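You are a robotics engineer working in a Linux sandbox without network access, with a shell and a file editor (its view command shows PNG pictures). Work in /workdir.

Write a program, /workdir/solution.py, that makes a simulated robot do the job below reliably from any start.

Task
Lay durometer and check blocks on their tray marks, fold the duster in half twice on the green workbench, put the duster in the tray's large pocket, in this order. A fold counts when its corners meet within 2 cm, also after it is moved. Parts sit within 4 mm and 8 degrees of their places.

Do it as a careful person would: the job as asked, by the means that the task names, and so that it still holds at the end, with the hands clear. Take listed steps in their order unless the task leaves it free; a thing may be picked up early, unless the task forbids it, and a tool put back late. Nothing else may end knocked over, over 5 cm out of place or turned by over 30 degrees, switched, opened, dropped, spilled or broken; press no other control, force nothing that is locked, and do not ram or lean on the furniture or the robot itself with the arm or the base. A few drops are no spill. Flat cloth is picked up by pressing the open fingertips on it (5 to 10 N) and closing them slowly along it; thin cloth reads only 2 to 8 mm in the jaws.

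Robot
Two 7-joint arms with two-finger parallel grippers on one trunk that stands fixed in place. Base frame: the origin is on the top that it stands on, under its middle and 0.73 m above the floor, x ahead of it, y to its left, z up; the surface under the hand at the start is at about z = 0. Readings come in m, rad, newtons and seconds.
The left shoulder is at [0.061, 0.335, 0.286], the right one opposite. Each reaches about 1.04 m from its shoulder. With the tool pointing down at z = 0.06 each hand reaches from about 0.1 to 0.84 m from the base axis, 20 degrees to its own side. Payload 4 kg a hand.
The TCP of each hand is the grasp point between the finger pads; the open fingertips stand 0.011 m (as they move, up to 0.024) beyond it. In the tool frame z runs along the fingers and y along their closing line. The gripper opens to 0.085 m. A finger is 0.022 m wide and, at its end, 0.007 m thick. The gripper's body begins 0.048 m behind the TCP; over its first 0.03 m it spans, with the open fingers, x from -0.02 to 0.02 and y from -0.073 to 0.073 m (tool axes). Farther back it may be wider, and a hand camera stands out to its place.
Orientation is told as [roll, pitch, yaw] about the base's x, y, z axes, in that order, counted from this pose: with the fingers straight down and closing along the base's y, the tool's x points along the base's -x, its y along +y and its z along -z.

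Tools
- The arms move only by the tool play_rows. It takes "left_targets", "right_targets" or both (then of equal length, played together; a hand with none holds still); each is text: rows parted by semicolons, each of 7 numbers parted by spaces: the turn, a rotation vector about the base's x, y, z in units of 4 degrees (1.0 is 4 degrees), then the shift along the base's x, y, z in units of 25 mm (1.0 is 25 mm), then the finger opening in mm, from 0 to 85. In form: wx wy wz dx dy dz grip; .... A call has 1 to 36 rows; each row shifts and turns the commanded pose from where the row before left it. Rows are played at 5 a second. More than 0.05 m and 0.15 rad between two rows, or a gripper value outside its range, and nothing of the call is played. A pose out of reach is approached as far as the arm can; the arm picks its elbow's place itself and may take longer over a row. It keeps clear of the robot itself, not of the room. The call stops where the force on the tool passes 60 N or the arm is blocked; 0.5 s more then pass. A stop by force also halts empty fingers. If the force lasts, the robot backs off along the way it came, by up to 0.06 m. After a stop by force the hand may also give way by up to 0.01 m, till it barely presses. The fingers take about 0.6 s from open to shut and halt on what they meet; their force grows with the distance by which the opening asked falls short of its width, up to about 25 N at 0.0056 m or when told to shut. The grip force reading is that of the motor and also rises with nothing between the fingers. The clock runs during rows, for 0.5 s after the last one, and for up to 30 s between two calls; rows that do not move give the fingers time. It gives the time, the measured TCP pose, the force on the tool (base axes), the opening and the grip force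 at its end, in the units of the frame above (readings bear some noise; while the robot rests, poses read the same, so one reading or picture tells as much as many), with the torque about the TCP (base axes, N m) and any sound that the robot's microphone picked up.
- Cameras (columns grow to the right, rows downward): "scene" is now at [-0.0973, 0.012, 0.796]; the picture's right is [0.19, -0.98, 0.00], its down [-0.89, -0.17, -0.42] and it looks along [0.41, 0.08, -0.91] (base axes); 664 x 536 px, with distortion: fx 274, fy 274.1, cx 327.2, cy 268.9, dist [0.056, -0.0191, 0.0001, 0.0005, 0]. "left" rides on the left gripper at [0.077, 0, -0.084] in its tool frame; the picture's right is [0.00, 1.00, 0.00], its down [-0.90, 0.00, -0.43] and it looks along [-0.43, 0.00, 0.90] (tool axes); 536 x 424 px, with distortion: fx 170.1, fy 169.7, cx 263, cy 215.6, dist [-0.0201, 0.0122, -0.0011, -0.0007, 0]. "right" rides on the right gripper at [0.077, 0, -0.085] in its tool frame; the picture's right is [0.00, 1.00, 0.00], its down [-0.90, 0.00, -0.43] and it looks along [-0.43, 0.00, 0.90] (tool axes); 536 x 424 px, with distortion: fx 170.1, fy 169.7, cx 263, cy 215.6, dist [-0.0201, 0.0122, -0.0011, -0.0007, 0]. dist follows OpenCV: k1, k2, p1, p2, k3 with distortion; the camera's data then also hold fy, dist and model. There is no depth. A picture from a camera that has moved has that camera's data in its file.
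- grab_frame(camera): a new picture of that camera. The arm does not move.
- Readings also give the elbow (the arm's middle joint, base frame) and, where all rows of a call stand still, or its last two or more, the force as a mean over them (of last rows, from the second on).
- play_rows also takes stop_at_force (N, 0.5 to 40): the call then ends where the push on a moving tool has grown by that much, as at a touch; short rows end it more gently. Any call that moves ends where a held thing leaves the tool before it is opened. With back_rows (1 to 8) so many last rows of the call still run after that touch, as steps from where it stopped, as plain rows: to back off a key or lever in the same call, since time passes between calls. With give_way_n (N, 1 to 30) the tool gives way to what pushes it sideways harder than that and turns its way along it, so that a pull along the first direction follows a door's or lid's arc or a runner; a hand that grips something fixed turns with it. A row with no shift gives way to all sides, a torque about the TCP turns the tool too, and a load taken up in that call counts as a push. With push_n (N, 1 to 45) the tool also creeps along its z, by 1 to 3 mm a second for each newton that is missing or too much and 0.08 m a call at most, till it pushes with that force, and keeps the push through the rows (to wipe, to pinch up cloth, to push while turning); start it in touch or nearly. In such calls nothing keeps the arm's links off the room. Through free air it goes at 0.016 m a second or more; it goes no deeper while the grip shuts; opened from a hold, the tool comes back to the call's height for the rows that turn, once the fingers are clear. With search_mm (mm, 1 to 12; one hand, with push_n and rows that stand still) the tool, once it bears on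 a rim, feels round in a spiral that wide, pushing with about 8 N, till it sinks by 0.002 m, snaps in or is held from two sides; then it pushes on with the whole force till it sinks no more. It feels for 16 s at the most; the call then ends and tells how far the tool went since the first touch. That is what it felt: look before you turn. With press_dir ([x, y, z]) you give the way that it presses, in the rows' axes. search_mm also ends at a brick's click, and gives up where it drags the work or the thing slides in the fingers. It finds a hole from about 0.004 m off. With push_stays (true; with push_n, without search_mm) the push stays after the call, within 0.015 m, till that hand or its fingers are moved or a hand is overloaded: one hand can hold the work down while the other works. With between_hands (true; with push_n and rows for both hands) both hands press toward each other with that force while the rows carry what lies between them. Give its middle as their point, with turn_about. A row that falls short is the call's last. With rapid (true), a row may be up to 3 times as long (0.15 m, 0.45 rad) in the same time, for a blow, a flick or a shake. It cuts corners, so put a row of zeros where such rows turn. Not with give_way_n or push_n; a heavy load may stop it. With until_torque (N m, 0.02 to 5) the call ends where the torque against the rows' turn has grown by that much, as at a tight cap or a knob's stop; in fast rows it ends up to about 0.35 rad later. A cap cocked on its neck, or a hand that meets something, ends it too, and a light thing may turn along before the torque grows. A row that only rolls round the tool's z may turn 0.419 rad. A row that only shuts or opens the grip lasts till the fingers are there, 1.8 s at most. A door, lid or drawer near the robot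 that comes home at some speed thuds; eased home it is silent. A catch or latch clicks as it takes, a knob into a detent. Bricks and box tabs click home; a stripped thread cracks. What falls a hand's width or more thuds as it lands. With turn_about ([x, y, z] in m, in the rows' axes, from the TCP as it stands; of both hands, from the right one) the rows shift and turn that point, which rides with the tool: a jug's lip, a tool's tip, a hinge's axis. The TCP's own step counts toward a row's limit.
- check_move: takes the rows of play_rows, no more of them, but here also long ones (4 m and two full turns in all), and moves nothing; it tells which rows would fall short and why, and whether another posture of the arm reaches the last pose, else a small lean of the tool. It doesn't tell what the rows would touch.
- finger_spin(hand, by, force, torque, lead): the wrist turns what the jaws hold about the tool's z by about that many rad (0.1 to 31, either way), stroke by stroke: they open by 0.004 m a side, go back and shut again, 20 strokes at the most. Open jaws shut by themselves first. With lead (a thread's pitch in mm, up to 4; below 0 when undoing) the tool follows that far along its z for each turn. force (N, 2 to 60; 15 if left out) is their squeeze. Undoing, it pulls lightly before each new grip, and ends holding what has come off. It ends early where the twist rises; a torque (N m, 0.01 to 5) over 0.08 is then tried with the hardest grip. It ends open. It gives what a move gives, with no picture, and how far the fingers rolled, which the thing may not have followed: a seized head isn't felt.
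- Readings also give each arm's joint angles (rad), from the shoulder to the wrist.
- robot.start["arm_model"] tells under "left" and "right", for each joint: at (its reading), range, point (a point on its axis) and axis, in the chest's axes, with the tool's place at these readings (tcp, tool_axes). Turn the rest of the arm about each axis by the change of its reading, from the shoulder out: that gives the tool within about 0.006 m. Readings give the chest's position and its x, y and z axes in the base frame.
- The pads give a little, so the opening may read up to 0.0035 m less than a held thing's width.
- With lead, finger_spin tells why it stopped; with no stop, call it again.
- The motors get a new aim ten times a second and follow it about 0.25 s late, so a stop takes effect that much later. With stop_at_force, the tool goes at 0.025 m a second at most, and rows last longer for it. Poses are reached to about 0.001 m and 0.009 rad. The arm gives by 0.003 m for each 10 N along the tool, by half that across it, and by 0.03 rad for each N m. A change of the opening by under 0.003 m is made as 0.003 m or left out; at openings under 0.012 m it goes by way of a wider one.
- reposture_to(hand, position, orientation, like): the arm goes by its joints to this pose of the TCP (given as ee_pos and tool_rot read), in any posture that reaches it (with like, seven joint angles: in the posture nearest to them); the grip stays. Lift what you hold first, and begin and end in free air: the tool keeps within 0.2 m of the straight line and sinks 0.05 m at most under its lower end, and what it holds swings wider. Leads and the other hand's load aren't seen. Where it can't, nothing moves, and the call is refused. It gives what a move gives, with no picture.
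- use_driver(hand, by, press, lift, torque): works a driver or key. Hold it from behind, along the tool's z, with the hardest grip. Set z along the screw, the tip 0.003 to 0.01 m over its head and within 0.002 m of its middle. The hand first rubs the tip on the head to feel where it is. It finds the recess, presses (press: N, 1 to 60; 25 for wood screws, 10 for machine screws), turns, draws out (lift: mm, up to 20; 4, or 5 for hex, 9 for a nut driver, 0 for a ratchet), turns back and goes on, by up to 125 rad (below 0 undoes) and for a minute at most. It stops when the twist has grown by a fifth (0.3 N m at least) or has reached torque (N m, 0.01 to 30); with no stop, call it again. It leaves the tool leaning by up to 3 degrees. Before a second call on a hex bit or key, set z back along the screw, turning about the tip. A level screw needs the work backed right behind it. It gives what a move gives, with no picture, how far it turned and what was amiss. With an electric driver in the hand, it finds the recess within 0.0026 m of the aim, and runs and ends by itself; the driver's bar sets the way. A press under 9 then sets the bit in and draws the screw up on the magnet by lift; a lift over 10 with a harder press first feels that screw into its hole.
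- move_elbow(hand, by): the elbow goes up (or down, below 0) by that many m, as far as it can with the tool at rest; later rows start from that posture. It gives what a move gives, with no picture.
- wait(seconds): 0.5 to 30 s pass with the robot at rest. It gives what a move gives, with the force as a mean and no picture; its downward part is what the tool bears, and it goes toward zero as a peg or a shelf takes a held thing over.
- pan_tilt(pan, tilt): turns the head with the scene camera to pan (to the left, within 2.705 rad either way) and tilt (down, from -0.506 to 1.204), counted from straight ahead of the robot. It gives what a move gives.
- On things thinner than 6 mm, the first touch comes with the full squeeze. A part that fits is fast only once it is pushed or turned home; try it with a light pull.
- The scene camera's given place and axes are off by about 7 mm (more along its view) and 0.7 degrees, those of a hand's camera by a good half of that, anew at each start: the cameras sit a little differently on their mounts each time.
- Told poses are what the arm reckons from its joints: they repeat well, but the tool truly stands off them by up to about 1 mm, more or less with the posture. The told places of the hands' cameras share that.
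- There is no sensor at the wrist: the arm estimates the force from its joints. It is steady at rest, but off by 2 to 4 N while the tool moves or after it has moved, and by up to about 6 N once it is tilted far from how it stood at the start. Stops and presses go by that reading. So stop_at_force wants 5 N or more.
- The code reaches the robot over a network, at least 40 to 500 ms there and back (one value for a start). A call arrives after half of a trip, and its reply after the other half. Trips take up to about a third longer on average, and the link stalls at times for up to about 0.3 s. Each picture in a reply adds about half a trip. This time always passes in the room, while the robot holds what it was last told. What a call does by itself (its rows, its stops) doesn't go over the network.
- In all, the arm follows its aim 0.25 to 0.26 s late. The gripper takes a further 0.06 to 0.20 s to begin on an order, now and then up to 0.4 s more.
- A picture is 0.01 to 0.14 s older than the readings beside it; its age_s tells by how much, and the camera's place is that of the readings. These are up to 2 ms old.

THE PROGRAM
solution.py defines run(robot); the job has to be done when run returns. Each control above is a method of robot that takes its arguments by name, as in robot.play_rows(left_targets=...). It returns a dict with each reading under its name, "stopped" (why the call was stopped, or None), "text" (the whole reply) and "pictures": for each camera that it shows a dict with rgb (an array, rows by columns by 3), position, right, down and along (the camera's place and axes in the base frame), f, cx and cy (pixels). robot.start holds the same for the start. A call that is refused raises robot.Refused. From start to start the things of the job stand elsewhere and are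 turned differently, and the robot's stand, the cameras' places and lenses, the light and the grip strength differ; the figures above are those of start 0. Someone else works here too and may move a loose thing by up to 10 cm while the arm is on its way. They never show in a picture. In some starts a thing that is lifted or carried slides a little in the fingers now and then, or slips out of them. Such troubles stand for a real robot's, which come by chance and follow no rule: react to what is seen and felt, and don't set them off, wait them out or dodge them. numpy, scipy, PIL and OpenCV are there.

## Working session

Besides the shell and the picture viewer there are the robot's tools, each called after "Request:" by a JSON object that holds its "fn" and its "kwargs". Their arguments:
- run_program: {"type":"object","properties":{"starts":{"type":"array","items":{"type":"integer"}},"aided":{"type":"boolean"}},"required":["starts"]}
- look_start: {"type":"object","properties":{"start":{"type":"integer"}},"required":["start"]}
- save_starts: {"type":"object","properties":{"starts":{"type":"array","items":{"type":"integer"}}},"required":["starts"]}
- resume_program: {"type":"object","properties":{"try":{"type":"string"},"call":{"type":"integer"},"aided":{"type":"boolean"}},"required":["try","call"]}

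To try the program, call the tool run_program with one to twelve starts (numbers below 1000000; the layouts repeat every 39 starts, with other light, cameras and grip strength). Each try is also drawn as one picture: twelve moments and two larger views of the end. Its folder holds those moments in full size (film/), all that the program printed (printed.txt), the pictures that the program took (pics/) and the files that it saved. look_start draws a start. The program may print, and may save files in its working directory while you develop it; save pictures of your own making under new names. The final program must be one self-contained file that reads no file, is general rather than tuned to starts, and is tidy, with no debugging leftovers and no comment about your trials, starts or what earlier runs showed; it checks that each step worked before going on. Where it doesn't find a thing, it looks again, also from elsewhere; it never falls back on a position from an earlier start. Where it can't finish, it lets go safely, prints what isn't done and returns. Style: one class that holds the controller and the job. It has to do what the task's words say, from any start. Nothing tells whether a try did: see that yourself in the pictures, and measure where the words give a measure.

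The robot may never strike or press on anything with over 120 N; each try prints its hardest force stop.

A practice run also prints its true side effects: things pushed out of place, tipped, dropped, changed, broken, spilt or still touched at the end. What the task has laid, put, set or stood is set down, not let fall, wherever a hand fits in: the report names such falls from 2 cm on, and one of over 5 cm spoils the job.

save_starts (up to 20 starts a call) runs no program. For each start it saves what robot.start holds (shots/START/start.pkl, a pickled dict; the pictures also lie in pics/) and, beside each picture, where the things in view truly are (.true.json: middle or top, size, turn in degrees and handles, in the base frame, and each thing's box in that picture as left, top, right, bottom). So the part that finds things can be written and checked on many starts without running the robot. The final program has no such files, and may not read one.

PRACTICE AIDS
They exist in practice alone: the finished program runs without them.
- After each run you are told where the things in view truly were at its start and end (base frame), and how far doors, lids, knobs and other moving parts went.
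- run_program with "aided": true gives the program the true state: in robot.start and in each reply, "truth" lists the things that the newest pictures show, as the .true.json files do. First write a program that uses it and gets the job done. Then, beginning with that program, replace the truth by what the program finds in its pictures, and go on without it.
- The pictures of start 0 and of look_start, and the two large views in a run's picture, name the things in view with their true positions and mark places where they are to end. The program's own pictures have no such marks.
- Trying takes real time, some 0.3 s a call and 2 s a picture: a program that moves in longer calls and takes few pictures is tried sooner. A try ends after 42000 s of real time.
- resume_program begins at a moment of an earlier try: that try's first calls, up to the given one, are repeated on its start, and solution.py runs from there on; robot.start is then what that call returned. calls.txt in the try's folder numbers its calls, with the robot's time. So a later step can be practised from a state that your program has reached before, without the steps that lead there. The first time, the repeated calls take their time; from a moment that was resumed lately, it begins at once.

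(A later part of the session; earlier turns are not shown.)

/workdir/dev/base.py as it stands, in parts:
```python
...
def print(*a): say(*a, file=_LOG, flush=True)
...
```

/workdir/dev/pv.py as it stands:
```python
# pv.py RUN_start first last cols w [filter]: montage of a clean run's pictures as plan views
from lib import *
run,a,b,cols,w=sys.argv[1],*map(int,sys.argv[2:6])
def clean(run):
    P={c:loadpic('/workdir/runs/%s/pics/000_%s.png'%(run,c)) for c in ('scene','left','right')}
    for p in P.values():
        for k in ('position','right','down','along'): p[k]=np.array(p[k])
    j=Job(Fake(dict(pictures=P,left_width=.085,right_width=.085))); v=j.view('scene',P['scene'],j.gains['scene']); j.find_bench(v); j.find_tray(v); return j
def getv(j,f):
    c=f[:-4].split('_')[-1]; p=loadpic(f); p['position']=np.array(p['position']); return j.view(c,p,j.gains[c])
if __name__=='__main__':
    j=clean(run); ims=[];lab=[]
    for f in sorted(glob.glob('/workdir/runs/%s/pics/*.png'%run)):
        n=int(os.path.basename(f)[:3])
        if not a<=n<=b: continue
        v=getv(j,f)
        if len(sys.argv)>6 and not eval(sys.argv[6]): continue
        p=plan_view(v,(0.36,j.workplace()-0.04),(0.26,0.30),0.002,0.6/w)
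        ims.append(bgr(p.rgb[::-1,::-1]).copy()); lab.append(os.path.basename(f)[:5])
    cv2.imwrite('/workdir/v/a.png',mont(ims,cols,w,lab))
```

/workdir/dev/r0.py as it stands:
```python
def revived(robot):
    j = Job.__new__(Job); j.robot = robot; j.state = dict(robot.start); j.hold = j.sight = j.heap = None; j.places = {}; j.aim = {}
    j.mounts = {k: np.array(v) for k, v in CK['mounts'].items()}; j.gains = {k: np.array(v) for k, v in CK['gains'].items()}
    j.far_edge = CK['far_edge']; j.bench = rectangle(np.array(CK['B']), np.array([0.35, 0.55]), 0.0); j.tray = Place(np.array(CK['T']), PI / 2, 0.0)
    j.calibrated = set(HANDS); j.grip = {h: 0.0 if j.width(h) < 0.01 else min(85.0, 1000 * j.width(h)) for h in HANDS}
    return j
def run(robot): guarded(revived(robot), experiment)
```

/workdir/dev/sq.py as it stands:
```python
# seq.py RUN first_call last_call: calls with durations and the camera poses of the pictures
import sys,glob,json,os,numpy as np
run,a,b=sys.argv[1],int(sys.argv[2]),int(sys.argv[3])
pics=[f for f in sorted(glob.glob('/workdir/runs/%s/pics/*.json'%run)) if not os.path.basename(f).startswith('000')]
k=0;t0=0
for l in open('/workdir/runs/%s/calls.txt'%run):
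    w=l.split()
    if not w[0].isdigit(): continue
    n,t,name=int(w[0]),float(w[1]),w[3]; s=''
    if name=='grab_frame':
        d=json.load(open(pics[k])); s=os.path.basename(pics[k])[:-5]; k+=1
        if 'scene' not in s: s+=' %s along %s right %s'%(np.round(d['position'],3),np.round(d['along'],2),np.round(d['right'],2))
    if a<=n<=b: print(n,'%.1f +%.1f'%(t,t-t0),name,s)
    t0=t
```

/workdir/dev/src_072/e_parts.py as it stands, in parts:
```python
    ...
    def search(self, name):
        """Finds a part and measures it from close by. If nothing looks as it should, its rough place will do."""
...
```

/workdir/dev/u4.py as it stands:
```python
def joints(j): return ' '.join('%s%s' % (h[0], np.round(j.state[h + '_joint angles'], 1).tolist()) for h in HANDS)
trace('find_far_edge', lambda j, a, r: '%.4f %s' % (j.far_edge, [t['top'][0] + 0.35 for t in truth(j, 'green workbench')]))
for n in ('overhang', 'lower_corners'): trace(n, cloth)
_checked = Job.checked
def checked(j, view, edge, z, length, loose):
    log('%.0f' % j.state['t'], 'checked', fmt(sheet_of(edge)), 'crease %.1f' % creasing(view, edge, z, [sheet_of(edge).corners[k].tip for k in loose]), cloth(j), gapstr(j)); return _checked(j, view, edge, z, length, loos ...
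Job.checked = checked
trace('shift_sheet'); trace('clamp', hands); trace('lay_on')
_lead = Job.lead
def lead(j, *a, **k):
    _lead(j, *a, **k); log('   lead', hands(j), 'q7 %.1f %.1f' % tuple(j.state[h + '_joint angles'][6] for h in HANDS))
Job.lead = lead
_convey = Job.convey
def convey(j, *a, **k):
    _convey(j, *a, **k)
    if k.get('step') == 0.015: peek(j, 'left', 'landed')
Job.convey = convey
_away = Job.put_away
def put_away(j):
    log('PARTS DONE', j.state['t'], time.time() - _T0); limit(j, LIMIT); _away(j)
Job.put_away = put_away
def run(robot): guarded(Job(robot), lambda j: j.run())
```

```bash
cd /workdir; cat src/e_parts.py
```

```text
    def survey(self):
        """Finds the bench, the tray, the duster and, roughly, the parts."""
        view = self.view("scene", self.robot.start["pictures"]["scene"], self.gains["scene"])
        self.find_bench(view)
        self.find_marks(view)
        self.find_heap(view)
        for name in SHAPES:
            for point in self.candidates(view, name)[:1]:
                self.places[name] = Place(point, 0.0, 0.0)

    def views(self, hand, points):
        """Pictures of the bench, from the head and then from the hand above each of the points."""
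        yield self.look("scene")
        for point in points:
            yield self.look_at(hand, point, 0.24, ahead=0.03)
            yield self.look("scene")

    def find_marks(self, view):
        if not self.find_tray(view):
            points = [SHOULDER["left"][:2] + 0.4 * towards(angle) for angle in (-0.2, -0.8, 0.3)]
            if not any(self.find_tray(view) for view in self.views("left", points)):
                raise Setback("the tray was not found")

    # ----------------------------------------------------------------- parts

    def search(self, name):
        """Finds a part and measures it from close by. If nothing looks as it should, its rough place will do."""
        points = [SHOULDER["right"][:2] + r * towards(angle) for r, angle in
                  ((0.25, -0.6), (0.4, 0.0), (0.3, 0.9), (0.58, 0.8), (0.42, -0.5))]
        tried, last = [], [self.places[name].point] if name in self.places else []
        for view in self.views("right", points):
            self.find_heap(view)
            for point in self.candidates(view, name)[:2] + last:
                earlier = sum(distance(point, other) < 0.03 for other in tried)
                if earlier < 3:
                    tried.append(point)
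                    hand = self.nearest_hand(point)
                    yaw = self.easy_yaw(hand, point) + 1.2 * (-1) ** earlier if earlier else None
                    place = self.measure(hand, name, Place(point, 0.0, self.support(point)), yaw)
                    if place:
                        return place
        mark = self.in_tray(MARKS[name])
        for point, shape in [(mark, None)] + [(point, ASKEW[name]) for point in last + [mark] + tried]:
            place = self.measure(self.nearest_hand(point), name, Place(point, 0.0, self.support(point), shape))
            if place:
                return place
        raise Setback("it was not found")

    def nearest_hand(self, point):
        return "left" if self.radius("left", point) < 0.6 else "right"

    def measure(self, hand, name, place, yaw=None):
        """The part's place as seen from right above it, followed if it has moved."""
        for _ in range(3):
            self.sight = self.look_at(hand, place.point, place.base + 0.085, yaw)
            seen = self.part(self.sight, name, place)
            if seen is None or outside(seen.point, self.bench) > 0:
                return None
            settled = distance(seen.point, place.point) < 0.025 and self.support(seen.point) == seen.base
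            place = self.places[name] = seen._replace(base=self.support(seen.point))
            if settled:
                return place
        return None

    def grasp_pose(self, place, grasp):
        """Where the TCP is when the fingers hold the part."""
        shape = place.shape
        tilt = grasp.pitch * normal(towards(grasp.yaw))
        height = (shape.grip_height if grasp.final else 0.004) + 0.011 * abs(math.sin(grasp.pitch))
        middle = at(place.point + shape.grip_along * towards(place.angle), place.base + height + 0.005)
        return middle - attitude(grasp.yaw, tilt)[:, 2] * (tip_depth(1000 * grasp.width) - 0.005), tilt

    def grasps(self, name, place):
        """The ways to take the part, best first. A final one lets the left hand lay it on its mark."""
        shape, askew = place.shape, place.shape is ASKEW[name]
        plan = plan_view(self.sight, place.point, 0.06, place.base + 0.015, 0.001)
        things = coloured(plan, "orange", *(BLOCKS if name == "durometer" else ("teal", *set(BLOCKS) - {name})))
        for wall, middle in ((self.tray_outline(), -0.004), (self.pocket_outline(), 0.004)):
            things |= np.abs(outside(plan.grid, wall) - middle) < 0.006
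        middle, options = place.point + shape.grip_along * towards(place.angle), []
        for hand in HANDS:
            for quarter in np.arange(0, 4, 2 if name == "durometer" else 0.25 if askew else 1):
                yaw = self.yaw_for(hand, middle, place.angle + quarter * PI / 2, 2 * PI)
                width, local = shape.length if quarter % 2 else shape.width, np.abs((plan.grid - middle) @ frame(yaw).T)
                crowded = things[(local[..., 0] < 0.014) & (local[..., 1] > 0.017) & (local[..., 1] < width / 2 + 0.019)].mean()
                axis = normal(towards(yaw))
                pitch = max((self.lean(hand, at(middle, z), axis) @ axis for z in (0.03, 0.09)), key=abs)
                pitch = min(pitch, STEEPEST - shape.tipping * (width == shape.width))
                final = hand == "left" and pitch == 0 and quarter % 2 == 0 and shape is SHAPES[name] and place.base < FOAM
                cost = 2 * abs(pitch) + (0.4 * quarter if final else 1.0) + 6 * crowded
                cost += 1.5 * (width != shape.width) + shape.tipping * (quarter > 0)
                cost += 100 * self.strain(hand, at(middle, 0.03), pitch * axis) + 0.05 * abs(yaw - self.pose(hand)[3])
                cost += 3 * max(0.0, abs(yaw - self.easy_yaw(hand, middle)) - 2.2)
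                cost += 3 * (distance(middle, SHOULDER[HANDS[hand == "left"]]) < 0.22)
                options.append((cost, Grasp(hand, yaw, pitch, width, final)))
        return [grasp for _, grasp in sorted(options)]

    def pick(self, name, place, choice):
        """Takes the part and lifts it a little. If the fingers meet something or close amiss, it counts as held askew."""
        for _ in range(3):
            grasp = self.grasps(name, place)[choice]
            hand, before = grasp.hand, place
            place = self.measure(hand, name, place, grasp.yaw)
            if place is None:
                raise Setback("it was lost from sight")
            change = wrap(place.angle - before.angle)
            if distance(place.point, before.point) < 0.012 and abs(change) < 0.2 and place.shape == before.shape:
                break
        else:
            raise Setback("it does not lie still")
        grasp = grasp._replace(yaw=grasp.yaw + change)
        goal, tilt = self.grasp_pose(place, grasp)
        opening = 1000 * grasp.width + (16 if hand in self.calibrated else 26)
        if not self.move({hand: [way(goal + 0.05 * UP, grasp.yaw, opening, tilt), way(goal + 0.024 * UP, tilt=tilt)]}):
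            raise Setback("the hand does not get to it")
        arrived = self.move({hand: way(goal, tilt=tilt)}, stop_at_force=12)
        self.move({hand: way(grip=0)})
        if not 0.015 < self.width(hand) < 0.048:
            raise Setback("the fingers missed it")
        pose = self.pose(hand)
        offset = np.array([(place.point - pose[:2]) @ towards(pose[3]), place.base - pose[2]])
        turn = wrap(round((place.angle - grasp.yaw) / (PI / 2)) * PI / 2)
        hold = Hold(hand, name, place.shape, grasp.width, grasp.pitch, offset, turn)
        if not arrived or not self.holds(hold) or place.shape is ASKEW[name]:
            hold = hold._replace(shape=ASKEW[name], offset=np.array([offset[0], -pose[2]]))
        self.hold = hold
        self.move({hand: way(pose[:3] + 0.03 * UP, tilt=tilt)}, step=0.02)
        self.check_hold(hold)
        return hold, grasp.final and hold.shape is SHAPES[name]

    def holds(self, hold):
        if hold.shape is ASKEW[hold.name]:
            return self.width(hold.hand) > 0.015
        return abs(self.width(hold.hand) - hold.width) < 0.004

    def check_hold(self, hold):
        if not self.holds(hold):
            raise Setback("it is not in the fingers")

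    def held_at(self, hold, point, base, yaw):
        """The waypoint that brings the held part's underside to this point and height."""
        return way(at(point - hold.offset[0] * towards(yaw), base - hold.offset[1]), yaw, None, hold.pitch * normal(towards(yaw)))

    def route(self, hand, name, start, goal):
        """The corner of a short way for a part that leads over nothing else, whether it does lead over the duster, and its cost."""
        margin = SHAPES[name].radius + 0.015
        vias = np.stack(np.meshgrid(np.arange(0.14, 0.6, 0.03), np.arange(-0.5, 0.5, 0.03)), -1).reshape(-1, 2)
        vias = np.vstack([(start + goal) / 2, vias[outside(vias, self.bench) < -0.04]])
        parts = np.linspace(0, 1, 12)[:, None, None]
        points = np.concatenate([start + parts * (vias - start), vias + parts * (goal - vias)])
        radii = self.radius(hand, points)
        inner, outer = min(0.28, *self.radius(hand, [start, goal])), max(0.66, *self.radius(hand, [start, goal]))
        barred = (radii < inner - 0.005) | (radii > outer + 0.005) | (distance(points, POSTS[0]) < 0.16)
        over = np.clip(margin - outside(points, self.heap), 0, None).max(0) if self.heap is not None else 0 * vias[:, 0]
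        costs = distance(start, vias) + distance(vias, goal) + 10 * barred.any(0) + 10 * np.minimum(over, 0.06)
        for other in set(self.places) - {name}:
            costs += 4 * np.clip(margin + SHAPES[other].radius - distance(points, self.places[other].point), 0, None).max(0)
        best = np.argmin(costs)
        return vias[best], over[best] > 0.01, costs[best]

    def headroom(self, point):
        return CARRY + POCKET_FLOOR * (outside(point, self.tray_outline()) < 0.06)

    def carry(self, hold, goal, yaw):
        """Carries the held part low over the bench."""
        hand, now = hold.hand, self.pose(hold.hand)
        start = now[:2] + hold.offset[0] * towards(now[3])
        via, over_heap, _ = self.route(hand, hold.name, start, goal)
        share = distance(start, via) / max(distance(start, via) + distance(via, goal), 1e-6)
        middle = self.easy_yaw(hand, via) + (1 - share) * self.twist(hand) + share * (yaw - self.easy_yaw(hand, goal))
        stations = [(start, now[3])] + self.line(hand, start, via, now[3], middle) + self.line(hand, via, goal, middle, yaw)
        path = []
        for point, turn in stations[:-1]:
            position, _, _, tilt = self.held_at(hold, point, 0.085 if over_heap else self.headroom(point), turn)
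            path.append(way(position, turn, None, tilt if self.strain(hand, position, tilt) == 0 else None))
        arrived = self.move({hand: path + [self.held_at(hold, goal, self.headroom(goal), yaw)]}, step=0.04, hold=1)
        self.check_hold(hold)
        if not arrived:
            raise Setback("the hand did not get there")

    def free_spot(self, hold, for_hand):
        """A clear spot on the bench that both hands reach, and the yaw to set the part down with."""
        size, start = hold.shape.radius, self.position(hold.hand)[:2]
        spots = np.stack(np.meshgrid(np.arange(0.16, 0.56, 0.03), np.arange(-0.33, 0.4, 0.03)), -1).reshape(-1, 2)
        room = [outside(spots, self.tray_outline()) - 0.03, -outside(spots, self.bench) - 0.025]
        room += [distance(spots, post) - 0.15 for post in POSTS]
        room += [distance(spots, place.point) - SHAPES[name].radius - 0.025
                 for name, place in self.places.items() if name != hold.name]
        room += [outside(spots, self.heap) - 0.025] if self.heap is not None else []
        costs = 30 * np.clip(size - np.min(room, axis=0), 0, None) + distance(spots, start)
        for hand, reach in ((hold.hand, 0.63), (for_hand, 0.58)):
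            costs += 20 * np.clip(np.abs(self.radius(hand, spots) - (reach + 0.3) / 2) - (reach - 0.3) / 2, 0, None)
        spot = min(spots[np.argsort(costs)[:25]], key=lambda spot: costs[distance(spots, spot).argmin()]
                   + self.route(hold.hand, hold.name, start, spot)[2] - distance(spot, start)
                   + self.route(for_hand, hold.name, spot, self.in_tray(MARKS[hold.name]))[2])

        def bother(yaw):
            position, _, _, tilt = self.held_at(hold, spot, 0.02, yaw)
            awkward = abs(wrap(yaw + hold.turn - self.easy_yaw(for_hand, spot)))
            return abs(yaw - self.pose(hold.hand)[3]) + 5 * max(0.0, awkward - 1.6) + 200 * self.strain(hold.hand, position, tilt)

        return spot, min(self.easy_yaw(hold.hand, spot) + np.linspace(-2.2, 2.2, 45), key=bother)

    def lower(self, hold, point, base, yaw):
        """Lowers the held part until it bears on something, and tells at what height that was."""
        self.move({hold.hand: self.held_at(hold, point, base + 0.014, yaw)}, hold=1)
        self.check_hold(hold)
        doubt = RIM if hold.shape is ASKEW[hold.name] else 0.002
        self.move({hold.hand: self.held_at(hold, point, base - doubt, yaw)}, stop_at_force=8, step=0.003)
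        return self.position(hold.hand)[2] + hold.offset[1]

    def let_go(self, hand):
        pose, self.hold = self.pose(hand), None
        opening = min(85.0, max(20.0, 1000 * self.width(hand) + 11))
        self.move({hand: [way(grip=opening), way(pose[:3] + 0.05 * UP, tilt=pose[4:])]}, step=0.03)

    def hand_over(self, hold):
        """Sets the part down where the left hand can take it. A tumbled block is tipped onto its next face."""
        tipped, tipping = hold, hold.shape.tipping * (hold.width == hold.shape.width)
        if tipping:
            middle = frame(tipping) @ (hold.offset + (0.0, hold.shape.height / 2))
            tipped = hold._replace(pitch=hold.pitch + tipping, offset=middle - (0.0, 0.0175))
        spot, yaw = self.free_spot(tipped, "left")
        self.carry(hold, spot, yaw)
        self.lower(tipped, spot, 0.0, yaw)
        self.let_go(hold.hand)
        self.places[hold.name] = Place(spot, yaw + hold.turn * (not tipping), 0.0, SHAPES[hold.name])

    def insert(self, hold, feel):
        """Lays the held part into the recess of its mark."""
        hand, name = hold.hand, hold.name
        for _ in range(3):
            point = self.in_tray(MARKS[name])
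            yaw = self.yaw_for(hand, point, self.tray.angle - hold.turn, 2 * PI)
            self.carry(hold, point + (CAMERA_OFFSET + hold.offset[0]) * towards(yaw), yaw)
            view = self.look(hand)
            mark = self.mark(view, name, point)
            if mark is None:
                self.find_marks(self.look("scene"))
                continue
            self.note_mark(name, mark)
            if distance(mark.point, point) < 0.02:
                break
        else:
            raise Setback("its mark was not found")
        yaw += wrap(mark.angle - hold.turn - yaw)
        self.move({hand: self.held_at(hold, mark.point, self.headroom(mark.point), yaw)})
        base = self.lower(hold, mark.point, RECESS_FLOOR, yaw)
        if base > RECESS_FLOOR + 0.004 and feel:
            self.move({hand: way()}, push_n=10, search_mm=5)
            base = self.position(hand)[2] + hold.offset[1]
        if base > RECESS_FLOOR + 0.004:
            raise Setback("it does not go into its recess")
        self.let_go(hand)
        self.places[name] = mark

    def seated(self, name):
        """Whether the part lies on the floor of its recess."""
        mark = self.places[name]
        view = self.look_at("left", mark.point, mark.base + 0.085, self.yaw_for("left", mark.point, mark.angle))
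        place = self.part(view, name, mark)
        return (place is not None and place.shape == SHAPES[name]
                and distance(place.point, mark.point) < 0.003 and abs(wrap(place.angle - mark.angle)) < 0.1)

    def find_tray_by_parts(self):
        """Finds the tray anew, by the parts that lie in it."""
        point = self.in_tray(MARKS["yellow"])
        view = self.look_at("left", point, 0.13, self.yaw_for("left", point, self.tray.angle + PI / 2))
        places = {name: self.part(view, name, Place(self.in_tray(MARKS[name]), 0.0, RECESS_FLOOR))
                  for name in ("durometer", "blue")}
        if all(places.values()):
            row = places["blue"].point - places["durometer"].point
            if abs(np.linalg.norm(row) - distance(MARKS["blue"], MARKS["durometer"])) < 0.006:
                self.note_mark("blue", Place(places["blue"].point, heading(row), RECESS_FLOOR))

    def lay(self, name):
        """Takes one part to its mark."""
        place, insertions, mishaps = None, 0, 0
        for _ in range(16):
            try:
                place = place or self.search(name)
                rough = mishaps > 2 and mishaps % 2
                place = place._replace(shape=ASKEW[name]) if rough else place
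                handy = name == BLOCKS[-1] or name in BLOCKS and 0.3 < self.radius("right", place.point) < 0.56
                if handy and "right" not in self.calibrated and mishaps < 2 and place.shape is BLOCK:
                    self.calibrate("right", place.point, place.base + BLOCK.height)
                hold, final = self.pick(name, place, (mishaps // 2 - rough) % 3)
                if not final:
                    self.hand_over(hold)
                    place, mishaps = self.places[name], 0
                    continue
                insertions += 1
                self.insert(hold, feel=insertions > 1)
                if self.seated(name):
                    return
                raise Setback("it does not sit in its recess")
            except TROUBLES as setback:
                print("%s: %s" % (name, setback))
                mishaps += self.hold is None
                place = self.places[name] if self.recover() else None
        raise Setback("the %s is not on its mark" % name)

    def recover(self):
        """Frees the fingers. True if they held a part, which now stands on the bench."""
        hold = self.hold
        if hold and self.holds(hold):
            try:
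                self.hand_over(hold)
                return True
            except Setback:
                pose = self.pose(hold.hand)
                if self.holds(hold):
                    self.move({hold.hand: way(at(pose, -hold.offset[1]), tilt=pose[4:])}, stop_at_force=8)
        if hold:
            self.places[hold.name] = Place(self.position(hold.hand)[:2], 0.0, 0.0)
        for hand in HANDS:
            if self.position(hand)[2] < 0.07 or self.grip[hand] == 0:
                self.let_go(hand)
        return False

    def lay_parts(self):
        for _ in range(3):
            self.calibrate("left", self.in_tray(MARKS["red"]), RECESS_FLOOR)
            if "left" in self.calibrated:
                break
            self.find_marks(self.look("left"))
        self.find_tray(self.look("left"))
        for name in SHAPES:
            self.lay(name)
        for name in SHAPES:
            if not self.seated(name):
                self.lay(name)
```

```bash
cd /workdir; nproc; ls runs | tail -75 | tr '\n' ' '; echo; cat dev/hooks.py | head -80; cat dev/mk4.sh; ls dev/*.py | tr '\n' ' '
```

```text
2
045_start3 045_start36 045_start5 045_start6 045_start8 046_start11 046_start36 046_start39 046_start40 046_start43 046_start46 046_start48 046_start54 046_start55 046_start56 046_start57 046_start58 047_start3 047_start8 048_start13 048_start2 048_start3 048_start8 049_start2 050_start2 051_start2 052_start114 052_start40 052_start43 052_start58 052_start81 052_start86 053_start114 053_start43 053_start58 053_start86 054_start120 054_start127 054_start141 054_start154 054_start20 054_start33 055_start141 056_start141 057_start120 058_start120 059_start120 060_start120 061_start1020 061_start1022 061_start1023 061_start1027 061_start1029 061_start1032 062_start1022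 063_start1022 064_start1022 065_start1022 066_start1022 067_start1022 068_start1022 069_start1022 070_start1022 071_start2028 071_start2031 071_start2039 071_start2049 071_start2057 071_start2065 072_start2035 072_start2044 072_start2053 072_start2061 072_start2069 072_start2081 


# ---- dev hooks
import pickle, time
_LOG = open('log.txt', 'w'); _T0 = time.time(); _N = [0]
def log(*a): print(*a, file=_LOG, flush=True)
def mm(a): return '(' + ' '.join('%d' % round(1000 * v) for v in a) + ')'
def truth(j, name): return [t for t in j.state.get('truth', []) if t['name'] == name]
def snap(j, cam, tag='', quiet=False):
    r = j.robot.grab_frame(camera=cam); j.state.update(r)
    pickle.dump(dict(j.state), open('snap_%03d_%s_%s.pkl' % (_N[0], cam, tag), 'wb')); _N[0] += 1
    d = truth(j, 'duster')
    if d:
        if not quiet: log('snap', _N[0] - 1, tag, ' '.join(mm(c) for c in d[0]['own_corners']), d[0]['lies_open'])
        return np.array(d[0]['own_corners'])
def show(j, tag, h): log(tag, 't', j.state['t'], h, mm(j.position(h)), 'F', j.state[h + '_contact_force'], 'w', j.width(h), j.state[h + '_grasp_force'])
_move = Job.move
def move(j, paths, **kw):
    ok = _move(j, paths, **kw)
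    if not ok and 'stop_at_force' not in kw:
        log('  SHORT t', j.state['t'], j.state['stopped'], [l for l in j.state['text'].split('\n') if 'short' in l or 'reach' in l][:2])
        for h in paths: log('   ', h, 'miss', (j.pose(h) - j.aim[h]).round(3), 'aim', j.aim[h].round(3), j.state[h + '_joint angles'])
    return ok
Job.move = move
#!/bin/bash
# mk4.sh exp ckfile "extra line"
cd /workdir; (cat src/[a-y]_*.py dev/hooks.py dev/trace.py dev/u4.py dev/r0.py dev/$1.py dev/$2; echo "LIMIT = 600"; echo "$3") > solution.py; python3 -m py_compile solution.py; rm -rf __pycache__
dev/base.py dev/ck.py dev/ckc.py dev/cl.py dev/crop.py dev/ds.py dev/e1.py dev/e10.py dev/e11.py dev/e12.py dev/e2.py dev/e3.py dev/e4.py dev/e5.py dev/e6.py dev/e7.py dev/e8.py dev/e9.py dev/ed.py dev/enh.py dev/f1.py dev/fing.py dev/geo.py dev/hooks.py dev/jaw.py dev/judge.py dev/k1.py dev/k2.py dev/kin.py dev/lib.py dev/lp.py dev/lq.py dev/lv.py dev/lz.py dev/mkck.py dev/mock.py dev/mont.py dev/p1.py dev/pv.py dev/r0.py dev/r1.py dev/r2.py dev/r3.py dev/r4.py dev/r5.py dev/r6.py dev/r7.py dev/r8.py dev/rawv.py dev/sq.py dev/t.py dev/t2.py dev/t60.py dev/t61.py dev/t62.py dev/t63.py dev/t64.py dev/t65.py dev/t66.py dev/t67.py dev/t68.py dev/t69.py dev/t70.py dev/t71.py dev/t72.py dev/t73.py dev/t74.py dev/t75.py dev/t76.py dev/t77.py dev/t78.py dev/t79.py dev/t80.py dev/t81.py dev/t82.py dev/t83.py dev/t84.py dev/t85.py dev/t86.py dev/t87.py dev/t88.py dev/t89.py dev/t90.py dev/t_br.py dev/t_corner.py dev/t_corner2.py dev/t_dis.py dev/t_duro.py dev/t_duro2.py dev/t_edge.py dev/t_edge2.py dev/t_h2.py dev/t_heap.py dev/t_intray.py dev/t_lab.py dev/t_lop.py dev/t_over.py dev/t_pocket.py dev/t_sheet.py dev/t_size.py dev/t_tumb.py dev/t_wood.py dev/trace.py dev/u1.py dev/u2.py dev/u3.py dev/u4.py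 dev/view.py dev/x1.py dev/x2.py dev/x3.py dev/x4.py dev/x5.py dev/zoom.py 
```

```bash
cd /workdir; for f in runs/04[7-9]_*/log.txt runs/05*/log.txt runs/06*/log.txt runs/070*/log.txt; do if grep -q lift_in $f; then echo "== $f"; grep -n -A14 'lift_in' $f | grep -v -i 'look' | cut -c1-190 | head -14; fi; done 2>/dev/null | head -90
```

```text
== runs/052_start81/log.txt
133:504 lift_in [] -> None 
134-done 507.5 2240.425662279129
== runs/053_start43/log.txt
130:445 lift_in [] -> None 
131-done 448.4 2592.984049797058
== runs/053_start58/log.txt
148:533 lift_in [] -> None 
149-done 535.5 3513.300392150879
== runs/053_start86/log.txt
190:572 lift_in [] -> None 
191-done 574.9 4158.636006355286
== runs/054_start120/log.txt
151:632 lift_in [] -> None 
152-done 635.5 3659.462441444397
== runs/054_start127/log.txt
147:523 lift_in [] -> None 
148-done 526.0 3226.5400478839874
== runs/054_start154/log.txt
129:473 lift_in [] -> None 
130-done 475.7 2759.492885351181
== runs/054_start20/log.txt
157:517 lift_in [] -> None 
158-done 520.0 2762.6539721488953
== runs/054_start33/log.txt
173:657 lift_in [] -> None 
174-done 660.0 4535.980997800827
== runs/068_start1022/log.txt
42:647 lift_in [] -> None 
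43-done 646.8 901.9041821956635
```

```bash
cd /workdir; for f in runs/04[7-9]_*/log.txt runs/05*/log.txt runs/06*/log.txt runs/070*/log.txt; do if grep -q lift_in $f; then echo "== $f"; grep -B14 'lift_in' $f | grep -i -E 'clamp|snap|lay_on|width| w ' | cut -c1-220 ; fi; done 2>/dev/null | head -90; cat dev/trace.py dev/u4.py dev/r0.py; cat dev/ckc.py
```

```text
== runs/052_start81/log.txt
483 clamp [0.1650] -> [-0.1850 0.1130 {l:0.0090 r:0.0100}] l(638 -108 18) w3.2 F[-3, 0, 7] r(638 -263 13) w6.5 F[-1, 2, 2]
499 lay_on [[0.1433 0.1130 {l:0.0090 r:0.0100}] {l:[0.45, 0.226] r:[0.45, 0.061]} 1 0.0200 [0.5500 0.0000 0.1000] 24.0000] -> None 
== runs/053_start43/log.txt
419 clamp [0.1650] -> [-0.0837 0.1090] l(538 -8 17) w3.2 F[1, 0, 7] r(538 -161 13) w6.7 F[-1, 0, 5]
438 lay_on [[0.2475 0.1090] {l:[0.35, 0.33] r:[0.35, 0.165]} 0.0180 0.0200 [0.5500 0.0000 0.1000] 24.0000] -> None 
== runs/053_start58/log.txt
510 clamp [0.1650] -> [-0.0300 0.1120] l(588 48 17) w3.2 F[-2, -1, 7] r(588 -106 16) w3.6 F[-2, 1, 1]
526 lay_on [[0.3421 0.1120] {l:[0.4, 0.425] r:[0.4, 0.26]} 0.0180 0.0200 [0.5500 0.0000 0.1000] 24.0000] -> None 
== runs/053_start86/log.txt
550 clamp [0.1650] -> [-0.0290 0.1160] l(538 51 15) w3.2 F[1, 1, 6] r(537 -109 13) w6.7 F[-1, 1, 0]
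564 lay_on [[0.3924 0.1160] {l:[0.35, 0.475] r:[0.35, 0.31]} 0.0180 0.0200 [0.5500 0.0000 0.1000] 24.0000] -> None 
== runs/054_start120/log.txt
609 clamp [0.1650] -> [-0.1848 0.1100] l(639 -109 18) w3.6 F[0, 1, 2] r(640 -261 15) w4.3 F[2, 1, 2]
624 lay_on [[0.1476 0.1100] {l:[0.451, 0.23] r:[0.451, 0.065]} 0.0180 0.0200 [0.5500 0.0000 0.1000] 24.0000] -> None 
== runs/054_start127/log.txt
500 clamp [0.1650] -> [-0.0330 0.1140] l(538 46 14) w5.3 F[0, 0, 5] r(538 -111 14) w6.4 F[0, 4, 3]
515 lay_on [[0.3931 0.1140] {l:[0.35, 0.476] r:[0.35, 0.311]} 0.0180 0.0200 [0.5500 0.0000 0.1000] 24.0000] -> None 
== runs/054_start154/log.txt
452 clamp [0.1650] -> [-0.0904 0.1120] l(586 -13 17) w3.3 F[-2, 1, 2] r(587 -168 13) w6.3 F[0, 3, 2]
467 lay_on [[0.2453 0.1120] {l:[0.398, 0.328] r:[0.398, 0.163]} 0.0180 0.0200 [0.5500 0.0000 0.1000] 24.0000] -> None 
== runs/054_start20/log.txt
494 clamp [0.1650] -> [-0.0260 0.1000] l(587 45 17) w3.3 F[1, -4, 8] r(587 -96 18) w3.3 F[0, 1, 8]
509 lay_on [[0.3911 0.1000] {l:[0.399, 0.474] r:[0.399, 0.309]} 0.0180 0.0200 [0.5500 0.0000 0.1000] 24.0000] -> None 
== runs/054_start33/log.txt
634 clamp [0.1650] -> [-0.0290 0.1120] l(538 48 16) w3.2 F[1, -2, 8] r(538 -106 16) w4.1 F[-2, 4, 8]
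649 lay_on [[0.3415 0.1120] {l:[0.35, 0.424] r:[0.35, 0.259]} 0.0180 0.0200 [0.5500 0.0000 0.1000] 24.0000] -> None 
== runs/068_start1022/log.txt
625 clamp [0.1650] -> [-0.0305 0.1170] l(537 50 14) w5.6 F[0, -2, 2] r(537 -109 16) w3.6 F[-5, -1, 4]
625 peek clamped view19 (542 43 9) (538 49 11) (539 46 9) (540 42 9) open 0.27 top 0.018  gaps 10(-4 6 2) 20(-3 3 0) 21(1 -3 -2) 30(-2 -1 0) 31(2 -7 -2) 32(1 -4 0) max 7 l(537 50 14) w5.6 F[0, -2, 2] r(537 -109 16) w3.6 
639 lay_on [[0.3927 0.1170] {l:[0.349, 0.475] r:[0.349, 0.31]} 0.0180 0.0200 [0.5500 0.0000 0.1000] 24.0000] -> None 
import traceback, functools
def near_truth(j, name, point):
    T = [t for t in j.state.get('truth', []) if t['name'] == ('dial durometer' if name == 'durometer' else 'check block')]
    return min(T, key=lambda t: distance(t['centre'], point)) if T else None
_look = Job.look
def look(j, camera):
    r = j.robot.grab_frame(camera=camera); j.state['truth'] = r.get('truth', []); _N[0] += 1
    v = j.view(camera, r['pictures'][camera], j.gains[camera])
    pickle.dump(dict(picture=r['pictures'][camera], camera=camera, gain=j.gains[camera], mount=j.mounts[camera].copy(), truth=r.get('truth', []), state={k: v for k, v in j.state.items() if k not in ('pictures', 'arm_model')}), open('look_%03d.pkl' % _N[0], 'wb'))
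    return v
Job.look = look
def fmt(x):
    if isinstance(x, Place): return 'P(%.1f %.1f a%.1f z%.0f%s)' % (1000 * x.point[0], 1000 * x.point[1], math.degrees(x.angle), 1000 * x.base, ' TIP%.2f' % x.shape.tipping if x.shape and x.shape.tipping else ' ASKEW' if x.shape in ASKEW.values() else '')
    if isinstance(x, Corner): return 'C(%.0f %.0f in%.0f a%.0f b%.0f)' % (*(1000 * x.tip), math.degrees(heading(x.inward)), math.degrees(x.angle), 1000 * x.blunt)
    if isinstance(x, Pinch): return 'Pi(%.0f %.0f y%.2f w%.0f)' % (*(1000 * x.anchor), x.yaw, x.opening)
    if isinstance(x, Sheet): return 'S(%s %s a%.0f b%s E%.2f)' % (mm(x.middle), mm(2 * x.half), math.degrees(x.angle), mm([c.blunt for c in x.corners]), share(x.edge))
    if isinstance(x, dict): return '{' + ' '.join(k[0] + ':' + fmt(v) for k, v in x.items()) + '}'
    if isinstance(x, np.ndarray) and x.size > 8: return 'E%.2f' % share(x) if x.ndim == 2 and x.shape[1] == 2 else '..'
    if isinstance(x, Hold): return 'H(%s %s %.2f %.1f%s)' % (x.hand[0], x.name[0], x.pitch, x.turn, ' ASKEW' if x.shape is ASKEW[x.name] else '')
    if isinstance(x, View): return 'view%d' % _N[0]
    if isinstance(x, np.ndarray): return str(x.round(3).tolist())
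    if isinstance(x, (float, np.floating)): return '%.4f' % x
    if isinstance(x, (tuple, list)): return '[' + ' '.join(fmt(y) for y in x) + ']'
    return str(x)
def trace(name, after=None):
    f = getattr(Job, name)
    @functools.wraps(f)
    def g(j, *a, **k):
        try: r = f(j, *a, **k)
        except TROUBLES as e: log('%.0f' % j.state['t'], name, fmt(a), 'SETBACK', e, '' if isinstance(e, Setback) else traceback.format_exc()); raise
        log('%.0f' % j.state['t'], name, fmt(a), '->', fmt(r), after(j, a, r) if after else '')
        return r
    setattr(Job, name, g)
def cmp_truth(j, a, r):
    t = r and near_truth(j, a[1], r.point)
    return 'err %s yaw %.1f z %s tilt %s' % ((1000 * (r.point - t['centre'][:2])).round(1), math.degrees(wrap(r.angle - math.radians(t['yaw']))), t['centre'][2], t['tilt']) if t else ''
def held(j, a, r):
    t = near_truth(j, a[1], j.position('left')); p = j.pose('left')
    return 'held rel %s z %.4f yaw %.1f tilt %s' % ((1000 * frame(p[3]) @ (t['centre'][:2] - p[:2])).round(1), t['centre'][2] - p[2], t['yaw'] - math.degrees(wrap(p[3])), t['tilt']) if t else ''
trace('part', cmp_truth); trace('mark', held); trace('calibrate', lambda j, a, r: str(j.mounts[a[0]].round(4)))
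trace('pick', lambda j, a, r: 'w %s' % j.width(r[0].hand)); trace('lower', lambda j, a, r: 'touch' if j.state['stopped'] else ''); trace('seated'); trace('lay');

def cloth(j, a=None, r=None):
    d = truth(j, 'duster')
    return 'view%d ' % _N[0] + (' '.join(mm(c) for c in d[0]['own_corners']) + ' open %s top %s' % (d[0]['lies_open'], d[0]['top_z']) if d else '')
def hands(j, a=None, r=None): return ' '.join('%s%s w%.1f F%s' % (h[0], mm(j.position(h)), 1000 * j.width(h), np.round(j.state[h + '_contact_force']).astype(int).tolist()) for h in HANDS)
trace('gather', hands); trace('spread', hands); trace('tauten', hands)
trace('whole_outline', cloth)
_raise = Job.raise_elbow
def raise_elbow(j, h):
    q = list(j.state[h + '_joint angles']); t = j.state['t']; _raise(j, h)
    if t != j.state['t']: log('reposture', h, q, j.state[h + '_joint angles'], j.state['t'] - t)
Job.raise_elbow = raise_elbow
def guarded(j, f):
    try: f(j)
    except Exception: log(traceback.format_exc()); print(traceback.format_exc()[-200:])
    log('done', j.state['t'], time.time() - _T0)

def gapstr(j):
    d = truth(j, 'duster')
    if not d: return ''
    C = np.array(d[0]['own_corners']); D = [(np.linalg.norm(C[a] - C[b]), a, b) for a in range(4) for b in range(a)]
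    return ' gaps ' + ' '.join('%d%d%s' % (a, b, mm(C[a] - C[b])) for n, a, b in D if n < 0.08) + ' max %d' % (1000 * max([n for n, a, b in D if n < 0.08] or [0]))
trace('sheet', lambda j, a, r: cloth(j) + gapstr(j)); trace('examine', cloth)
for n in ('trail', 'drape', 'best_side', 'spread_out', 'fold_sheet', 'fold_strip', 'lift_in', 'put_down', 'fetch', 'hand_over', 'search', 'insert'): trace(n)
trace('find_tray_by_parts', lambda j, a, r: fmt(j.tray) + str([t['centre'] for t in truth(j, 'wooden kit tray')]))
trace('outline_in_tray', lambda j, a, r: cloth(j) + gapstr(j) + (' ' + fmt(sheet_of(r)) + ' out %.3f' % outside(r, j.pocket_outline()).max() if r is not None else ''))
def peek(j, camera, tag):
    j.look(camera); log('%.0f' % j.state['t'], 'peek', tag, cloth(j), gapstr(j), hands(j))
class Enough(Exception): pass
def limit(j, seconds):
    end = j.state['t'] + seconds; play = j.play
    def limited(rows, **k):
        if j.state['t'] > end: raise Enough()
        return play(rows, **k)
    j.play = limited
def joints(j): return ' '.join('%s%s' % (h[0], np.round(j.state[h + '_joint angles'], 1).tolist()) for h in HANDS)
trace('find_far_edge', lambda j, a, r: '%.4f %s' % (j.far_edge, [t['top'][0] + 0.35 for t in truth(j, 'green workbench')]))
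for n in ('overhang', 'lower_corners'): trace(n, cloth)
_checked = Job.checked
def checked(j, view, edge, z, length, loose):
    log('%.0f' % j.state['t'], 'checked', fmt(sheet_of(edge)), 'crease %.1f' % creasing(view, edge, z, [sheet_of(edge).corners[k].tip for k in loose]), cloth(j), gapstr(j)); return _checked(j, view, edge, z, length, loose)
Job.checked = checked
trace('shift_sheet'); trace('clamp', hands); trace('lay_on')
_lead = Job.lead
def lead(j, *a, **k):
    _lead(j, *a, **k); log('   lead', hands(j), 'q7 %.1f %.1f' % tuple(j.state[h + '_joint angles'][6] for h in HANDS))
Job.lead = lead
_convey = Job.convey
def convey(j, *a, **k):
    _convey(j, *a, **k)
    if k.get('step') == 0.015: peek(j, 'left', 'landed')
Job.convey = convey
_away = Job.put_away
def put_away(j):
    log('PARTS DONE', j.state['t'], time.time() - _T0); limit(j, LIMIT); _away(j)
Job.put_away = put_away
def run(robot): guarded(Job(robot), lambda j: j.run())
def revived(robot):
    j = Job.__new__(Job); j.robot = robot; j.state = dict(robot.start); j.hold = j.sight = j.heap = None; j.places = {}; j.aim = {}
    j.mounts = {k: np.array(v) for k, v in CK['mounts'].items()}; j.gains = {k: np.array(v) for k, v in CK['gains'].items()}
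    j.far_edge = CK['far_edge']; j.bench = rectangle(np.array(CK['B']), np.array([0.35, 0.55]), 0.0); j.tray = Place(np.array(CK['T']), PI / 2, 0.0)
    j.calibrated = set(HANDS); j.grip = {h: 0.0 if j.width(h) < 0.01 else min(85.0, 1000 * j.width(h)) for h in HANDS}
    return j
def run(robot): guarded(revived(robot), experiment)
# ckc.py RUN_start : checkpoint text for a clean run, from its pictures
import sys
RUN=sys.argv[1]; sys.argv=['','x','0','0','0','0']
from pv import *
def revive(run):
    j=clean(run); fs=sorted(glob.glob('/workdir/runs/%s/pics/*.png'%run))[3:]
    j.pose=lambda h: np.zeros(6)-9
    for hand in HANDS:
        F=[f for f in fs if f.endswith(hand+'.png')]; Z=[loadpic(f)['position'][2] for f in F]
        for k in range(len(F)-5):
            if np.abs(np.array(Z[k:k+5])-.085-(.1,.08,.14,.08,.1)).max()<.012:
                P=F[k:k+5]; v=getv(j,P[2]); ahead=unit(v.axes[2][:2]); point=v.place[:2]+.057*ahead
                it=iter(P); j.look_at=lambda *a: getv(j,next(it))
                j.calibrate(hand,point,RECESS_FLOOR if hand=='left' else .02); break
    for f in fs:
        v=getv(j,f)
        if f.endswith('left.png') and abs(v.place[2]-.185)<.009 and v.axes[2][0]<-.41 and abs(v.place[0]-j.bench[:,0].max()+.04)<.035 and abs(v.place[1]-j.tray_side()+.1)<.04:
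            j.look_at=lambda *a: v; j.find_far_edge(); break
    return j
if __name__=='__main__':
    j=revive(RUN)
    print('CK =',dict(mounts={k:v.round(5).tolist() for k,v in j.mounts.items()},gains={k:np.round(v,4).tolist() for k,v in j.gains.items()},far_edge=round(float(j.far_edge),4),B=j.bench.mean(0).round(4).tolist(),T=j.tray.point.round(4).tolist()))
```

```bash
cd /workdir; python - <<'E'
import glob,re
for f in sorted(glob.glob('runs/0[4-7]*/log.txt')):
    if int(f[5:8])<48: continue
    out=[];cur=None
    for l in open(f):
        m=re.findall(r' w(-?[\d.]+) F',l)
        if ' clamp [' in l and len(m)==2:
            cur=[l.split('clamp')[1][:8]+' '+'/'.join(m)]; out.append(cur)
        elif l.startswith('   lead') and cur is not None: cur.append('/'.join(m))
        elif 'peek landed' in l and cur is not None: cur.append('L'+'/'.join(m))
        elif re.search(r'\d+ (fold_sheet|fold_strip|lift_in) ',l) and cur is not None: cur.append(l.split()[1]+(' SB' if 'SETBACK' in l else '')); cur=None
    for c in out:
        if '0.165' in c[0]: print(f[5:-8],' '.join(c))
E
```

```text
051_start2  [0.1650 1.9/1.9
051_start2  [0.1650 3.2/3.5
052_start114  [0.1650 2.4/4.5 2.4/2.4 fold_strip SB
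052_start81  [0.1650 2.0/2.0 2.0/2.0 L2.4/2.0 fold_strip
052_start81  [0.1650 3.2/6.5 2.7/5.6 2.7/5.6 2.7/6.0 L3.2/6.0 lift_in
052_start86  [0.1650 2.4/2.7 2.4/2.7 fold_strip SB
053_start114  [0.1650 2.1/2.1 2.4/2.1 L2.1/2.1 fold_strip
053_start43  [0.1650 2.4/2.4 2.4/1.9 L2.4/2.4 fold_strip
053_start43  [0.1650 3.2/6.7 3.2/5.6 3.2/4.0 3.2/4.0 L3.2/4.5 lift_in
053_start58  [0.1650 2.0/2.0 2.0/2.0 L2.0/2.0 fold_strip
053_start58  [0.1650 3.2/3.6 2.8/3.2 2.8/3.2 2.8/3.2 L3.2/3.2 lift_in
053_start86  [0.1650 2.4/2.4 2.4/1.9 L2.4/2.4 fold_strip
053_start86  [0.1650 3.2/6.7 3.2/6.5 3.2/6.5 3.2/6.5 L3.2/5.9 lift_in
054_start120  [0.1650 2.4/2.4 2.9/2.4 L2.9/2.4 fold_strip
054_start120  [0.1650 3.6/4.3 3.2/3.6 3.2/3.6 3.2/3.6 L2.9/4.0 lift_in
054_start127  [0.1650 2.3/2.1 2.3/2.1 L2.3/2.1 fold_strip
054_start127  [0.1650 5.3/6.4 3.2/5.5 3.2/5.5 3.2/6.0 L3.2/6.0 lift_in
054_start141  [0.1650 2.2/2.2 2.2/2.2 L2.2/2.2 fold_strip
054_start154  [0.1650 2.0/2.3 2.3/2.0 L2.6/2.3 fold_strip
054_start154  [0.1650 3.3/6.3 3.3/5.9 3.3/5.9 3.3/5.9 L3.3/5.9 lift_in
054_start20  [0.1650 2.0/2.0 2.3/2.0 L2.3/2.0 fold_strip
054_start20  [0.1650 3.3/3.3 2.6/2.6 2.6/2.6 3.3/2.6 L3.3/2.6 lift_in
054_start33  [0.1650 2.0/2.0 2.0/2.0 L2.0/2.3 fold_strip
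054_start33  [0.1650 3.2/4.1 2.9/3.5 2.9/3.5 2.9/3.5 L3.2/3.5 lift_in
068_start1022  [0.1650 2.0/2.0 2.0/2.0 L2.3/2.0 fold_strip
068_start1022  [0.1650 5.6/3.6 2.6/3.3 2.6/3.3 2.6/3.3 L3.3/3.6 lift_in
```

```bash
cd /workdir/dev; ls ../runs/072_start2061/pics | tail -36 | grep png | tr '\n' ' '; python sq.py 072_start2061 295 330 | cut -c1-120; python sq.py 072_start2053 220 240 | cut -c1-120; python sq.py 072_start2069 236 256 | cut -c1-60
```

```text
309_right.png 311_left.png 312_right.png 317_right.png 323_left.png 324_right.png 330_left.png 331_right.png 336_right.png 341_left.png 342_right.png 345_left.png 346_right.png 351_left.png 353_right.png 358_left.png 359_right.png 368_left.png 295 560.2 +3.7 play_rows 
296 560.4 +0.2 grab_frame 336_right [ 0.42  -0.03   0.283] along [-0.43 -0.   -0.9 ] right [ 0. -1. -0.]
297 563.7 +3.3 play_rows 
298 565.4 +1.7 play_rows 
299 570.7 +5.3 play_rows 
300 574.0 +3.3 play_rows 
301 574.1 +0.1 grab_frame 341_left [0.612 0.07  0.175] along [-0.43  0.   -0.9 ] right [ 0.   -1.   -0.01]
302 574.4 +0.3 grab_frame 342_right [ 0.611 -0.132  0.174] along [-0.43 -0.   -0.9 ] right [-0. -1.  0.]
303 580.3 +5.9 play_rows 
304 585.4 +5.1 play_rows 
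305 585.5 +0.1 grab_frame 345_left [0.262 0.075 0.204] along [ 0.01 -0.45 -0.89] right [-0.58  0.72 -0.37]
306 585.8 +0.3 grab_frame 346_right [ 0.26  -0.133  0.202] along [ 0.01  0.45 -0.89] right [0.59 0.72 0.37]
307 588.2 +2.4 play_rows 
308 591.3 +3.1 play_rows 
309 598.0 +6.7 play_rows 
310 598.2 +0.2 grab_frame 351_left [0.417 0.363 0.215] along [-0.43  0.   -0.9 ] right [-0. -1. -0.]
311 602.7 +4.5 play_rows 
312 602.9 +0.2 grab_frame 353_right [ 0.322 -0.03   0.234] along [-0.43  0.   -0.9 ] right [ 0. -1. -0.]
313 606.6 +3.7 play_rows 
314 608.2 +1.6 play_rows 
315 612.6 +4.4 play_rows 
316 616.1 +3.5 play_rows 
317 616.2 +0.1 grab_frame 358_left [0.612 0.071 0.174] along [-0.43 -0.   -0.9 ] right [-0. -1.  0.]
318 616.5 +0.3 grab_frame 359_right [ 0.61  -0.131  0.174] along [-0.43 -0.01 -0.9 ] right [ 0.   -1.    0.01]
319 623.0 +6.5 play_rows 
320 625.7 +2.7 play_rows 
321 629.6 +3.9 play_rows 
322 631.7 +2.1 play_rows 
323 634.1 +2.4 play_rows 
324 637.2 +3.1 play_rows 
325 643.7 +6.5 play_rows 
326 643.8 +0.1 grab_frame 368_left [0.286 0.347 0.285] along [-0.43 -0.01 -0.9 ] right [ 0.02 -1.    0.  ]
327 646.6 +2.8 play_rows 
220 467.0 +6.6 reposture_to 
221 467.4 +0.4 grab_frame 258_left [0.516 0.366 0.214] along [-0.43 -0.   -0.9 ] right [-0. -1.  0.]
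222 472.4 +5.0 play_rows 
223 472.8 +0.4 grab_frame 261_right [ 0.421 -0.031  0.234] along [-0.43 -0.   -0.9 ] right [ 0.01 -1.    0.  ]
224 476.8 +4.0 play_rows 
225 478.7 +1.9 play_rows 
226 483.8 +5.1 play_rows 
227 487.5 +3.7 play_rows 
228 488.0 +0.5 grab_frame 266_left [0.711 0.07  0.174] along [-0.43  0.   -0.9 ] right [-0. -1. -0.]
229 488.6 +0.6 grab_frame 267_right [ 0.711 -0.131  0.174] along [-0.43  0.   -0.9 ] right [ 0. -1. -0.]
230 495.5 +6.9 play_rows 
231 498.4 +2.9 play_rows 
232 502.5 +4.1 play_rows 
233 504.8 +2.3 play_rows 
234 507.7 +2.9 play_rows 
235 511.0 +3.3 play_rows 
236 517.1 +6.1 play_rows 
237 519.2 +2.1 reposture_to 
238 519.6 +0.4 grab_frame 277_left [0.384 0.346 0.285] along [-0.43  0.   -0.9 ] right [ 0. -1. -0.]
239 522.2 +2.6 play_rows 
236 463.4 +6.4 reposture_to 
237 463.6 +0.2 grab_frame 274_left [0.466 0.415 0.214] along
238 468.3 +4.7 play_rows 
239 468.4 +0.1 grab_frame 276_right [ 0.369 -0.028  0.233] a
240 472.0 +3.6 play_rows 
241 473.6 +1.6 play_rows 
242 478.7 +5.1 play_rows 
243 481.9 +3.2 play_rows 
244 482.0 +0.1 grab_frame 282_left [0.66  0.07  0.174] along
245 482.3 +0.3 grab_frame 283_right [ 0.658 -0.128  0.174] a
246 488.6 +6.3 play_rows 
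247 491.3 +2.7 play_rows 
248 495.4 +4.1 play_rows 
249 497.4 +2.0 play_rows 
250 499.9 +2.5 play_rows 
251 502.9 +3.0 play_rows 
252 508.6 +5.7 play_rows 
253 510.4 +1.8 reposture_to 
254 510.6 +0.2 grab_frame 293_left [0.334 0.388 0.285] along
255 512.9 +2.3 play_rows 
```

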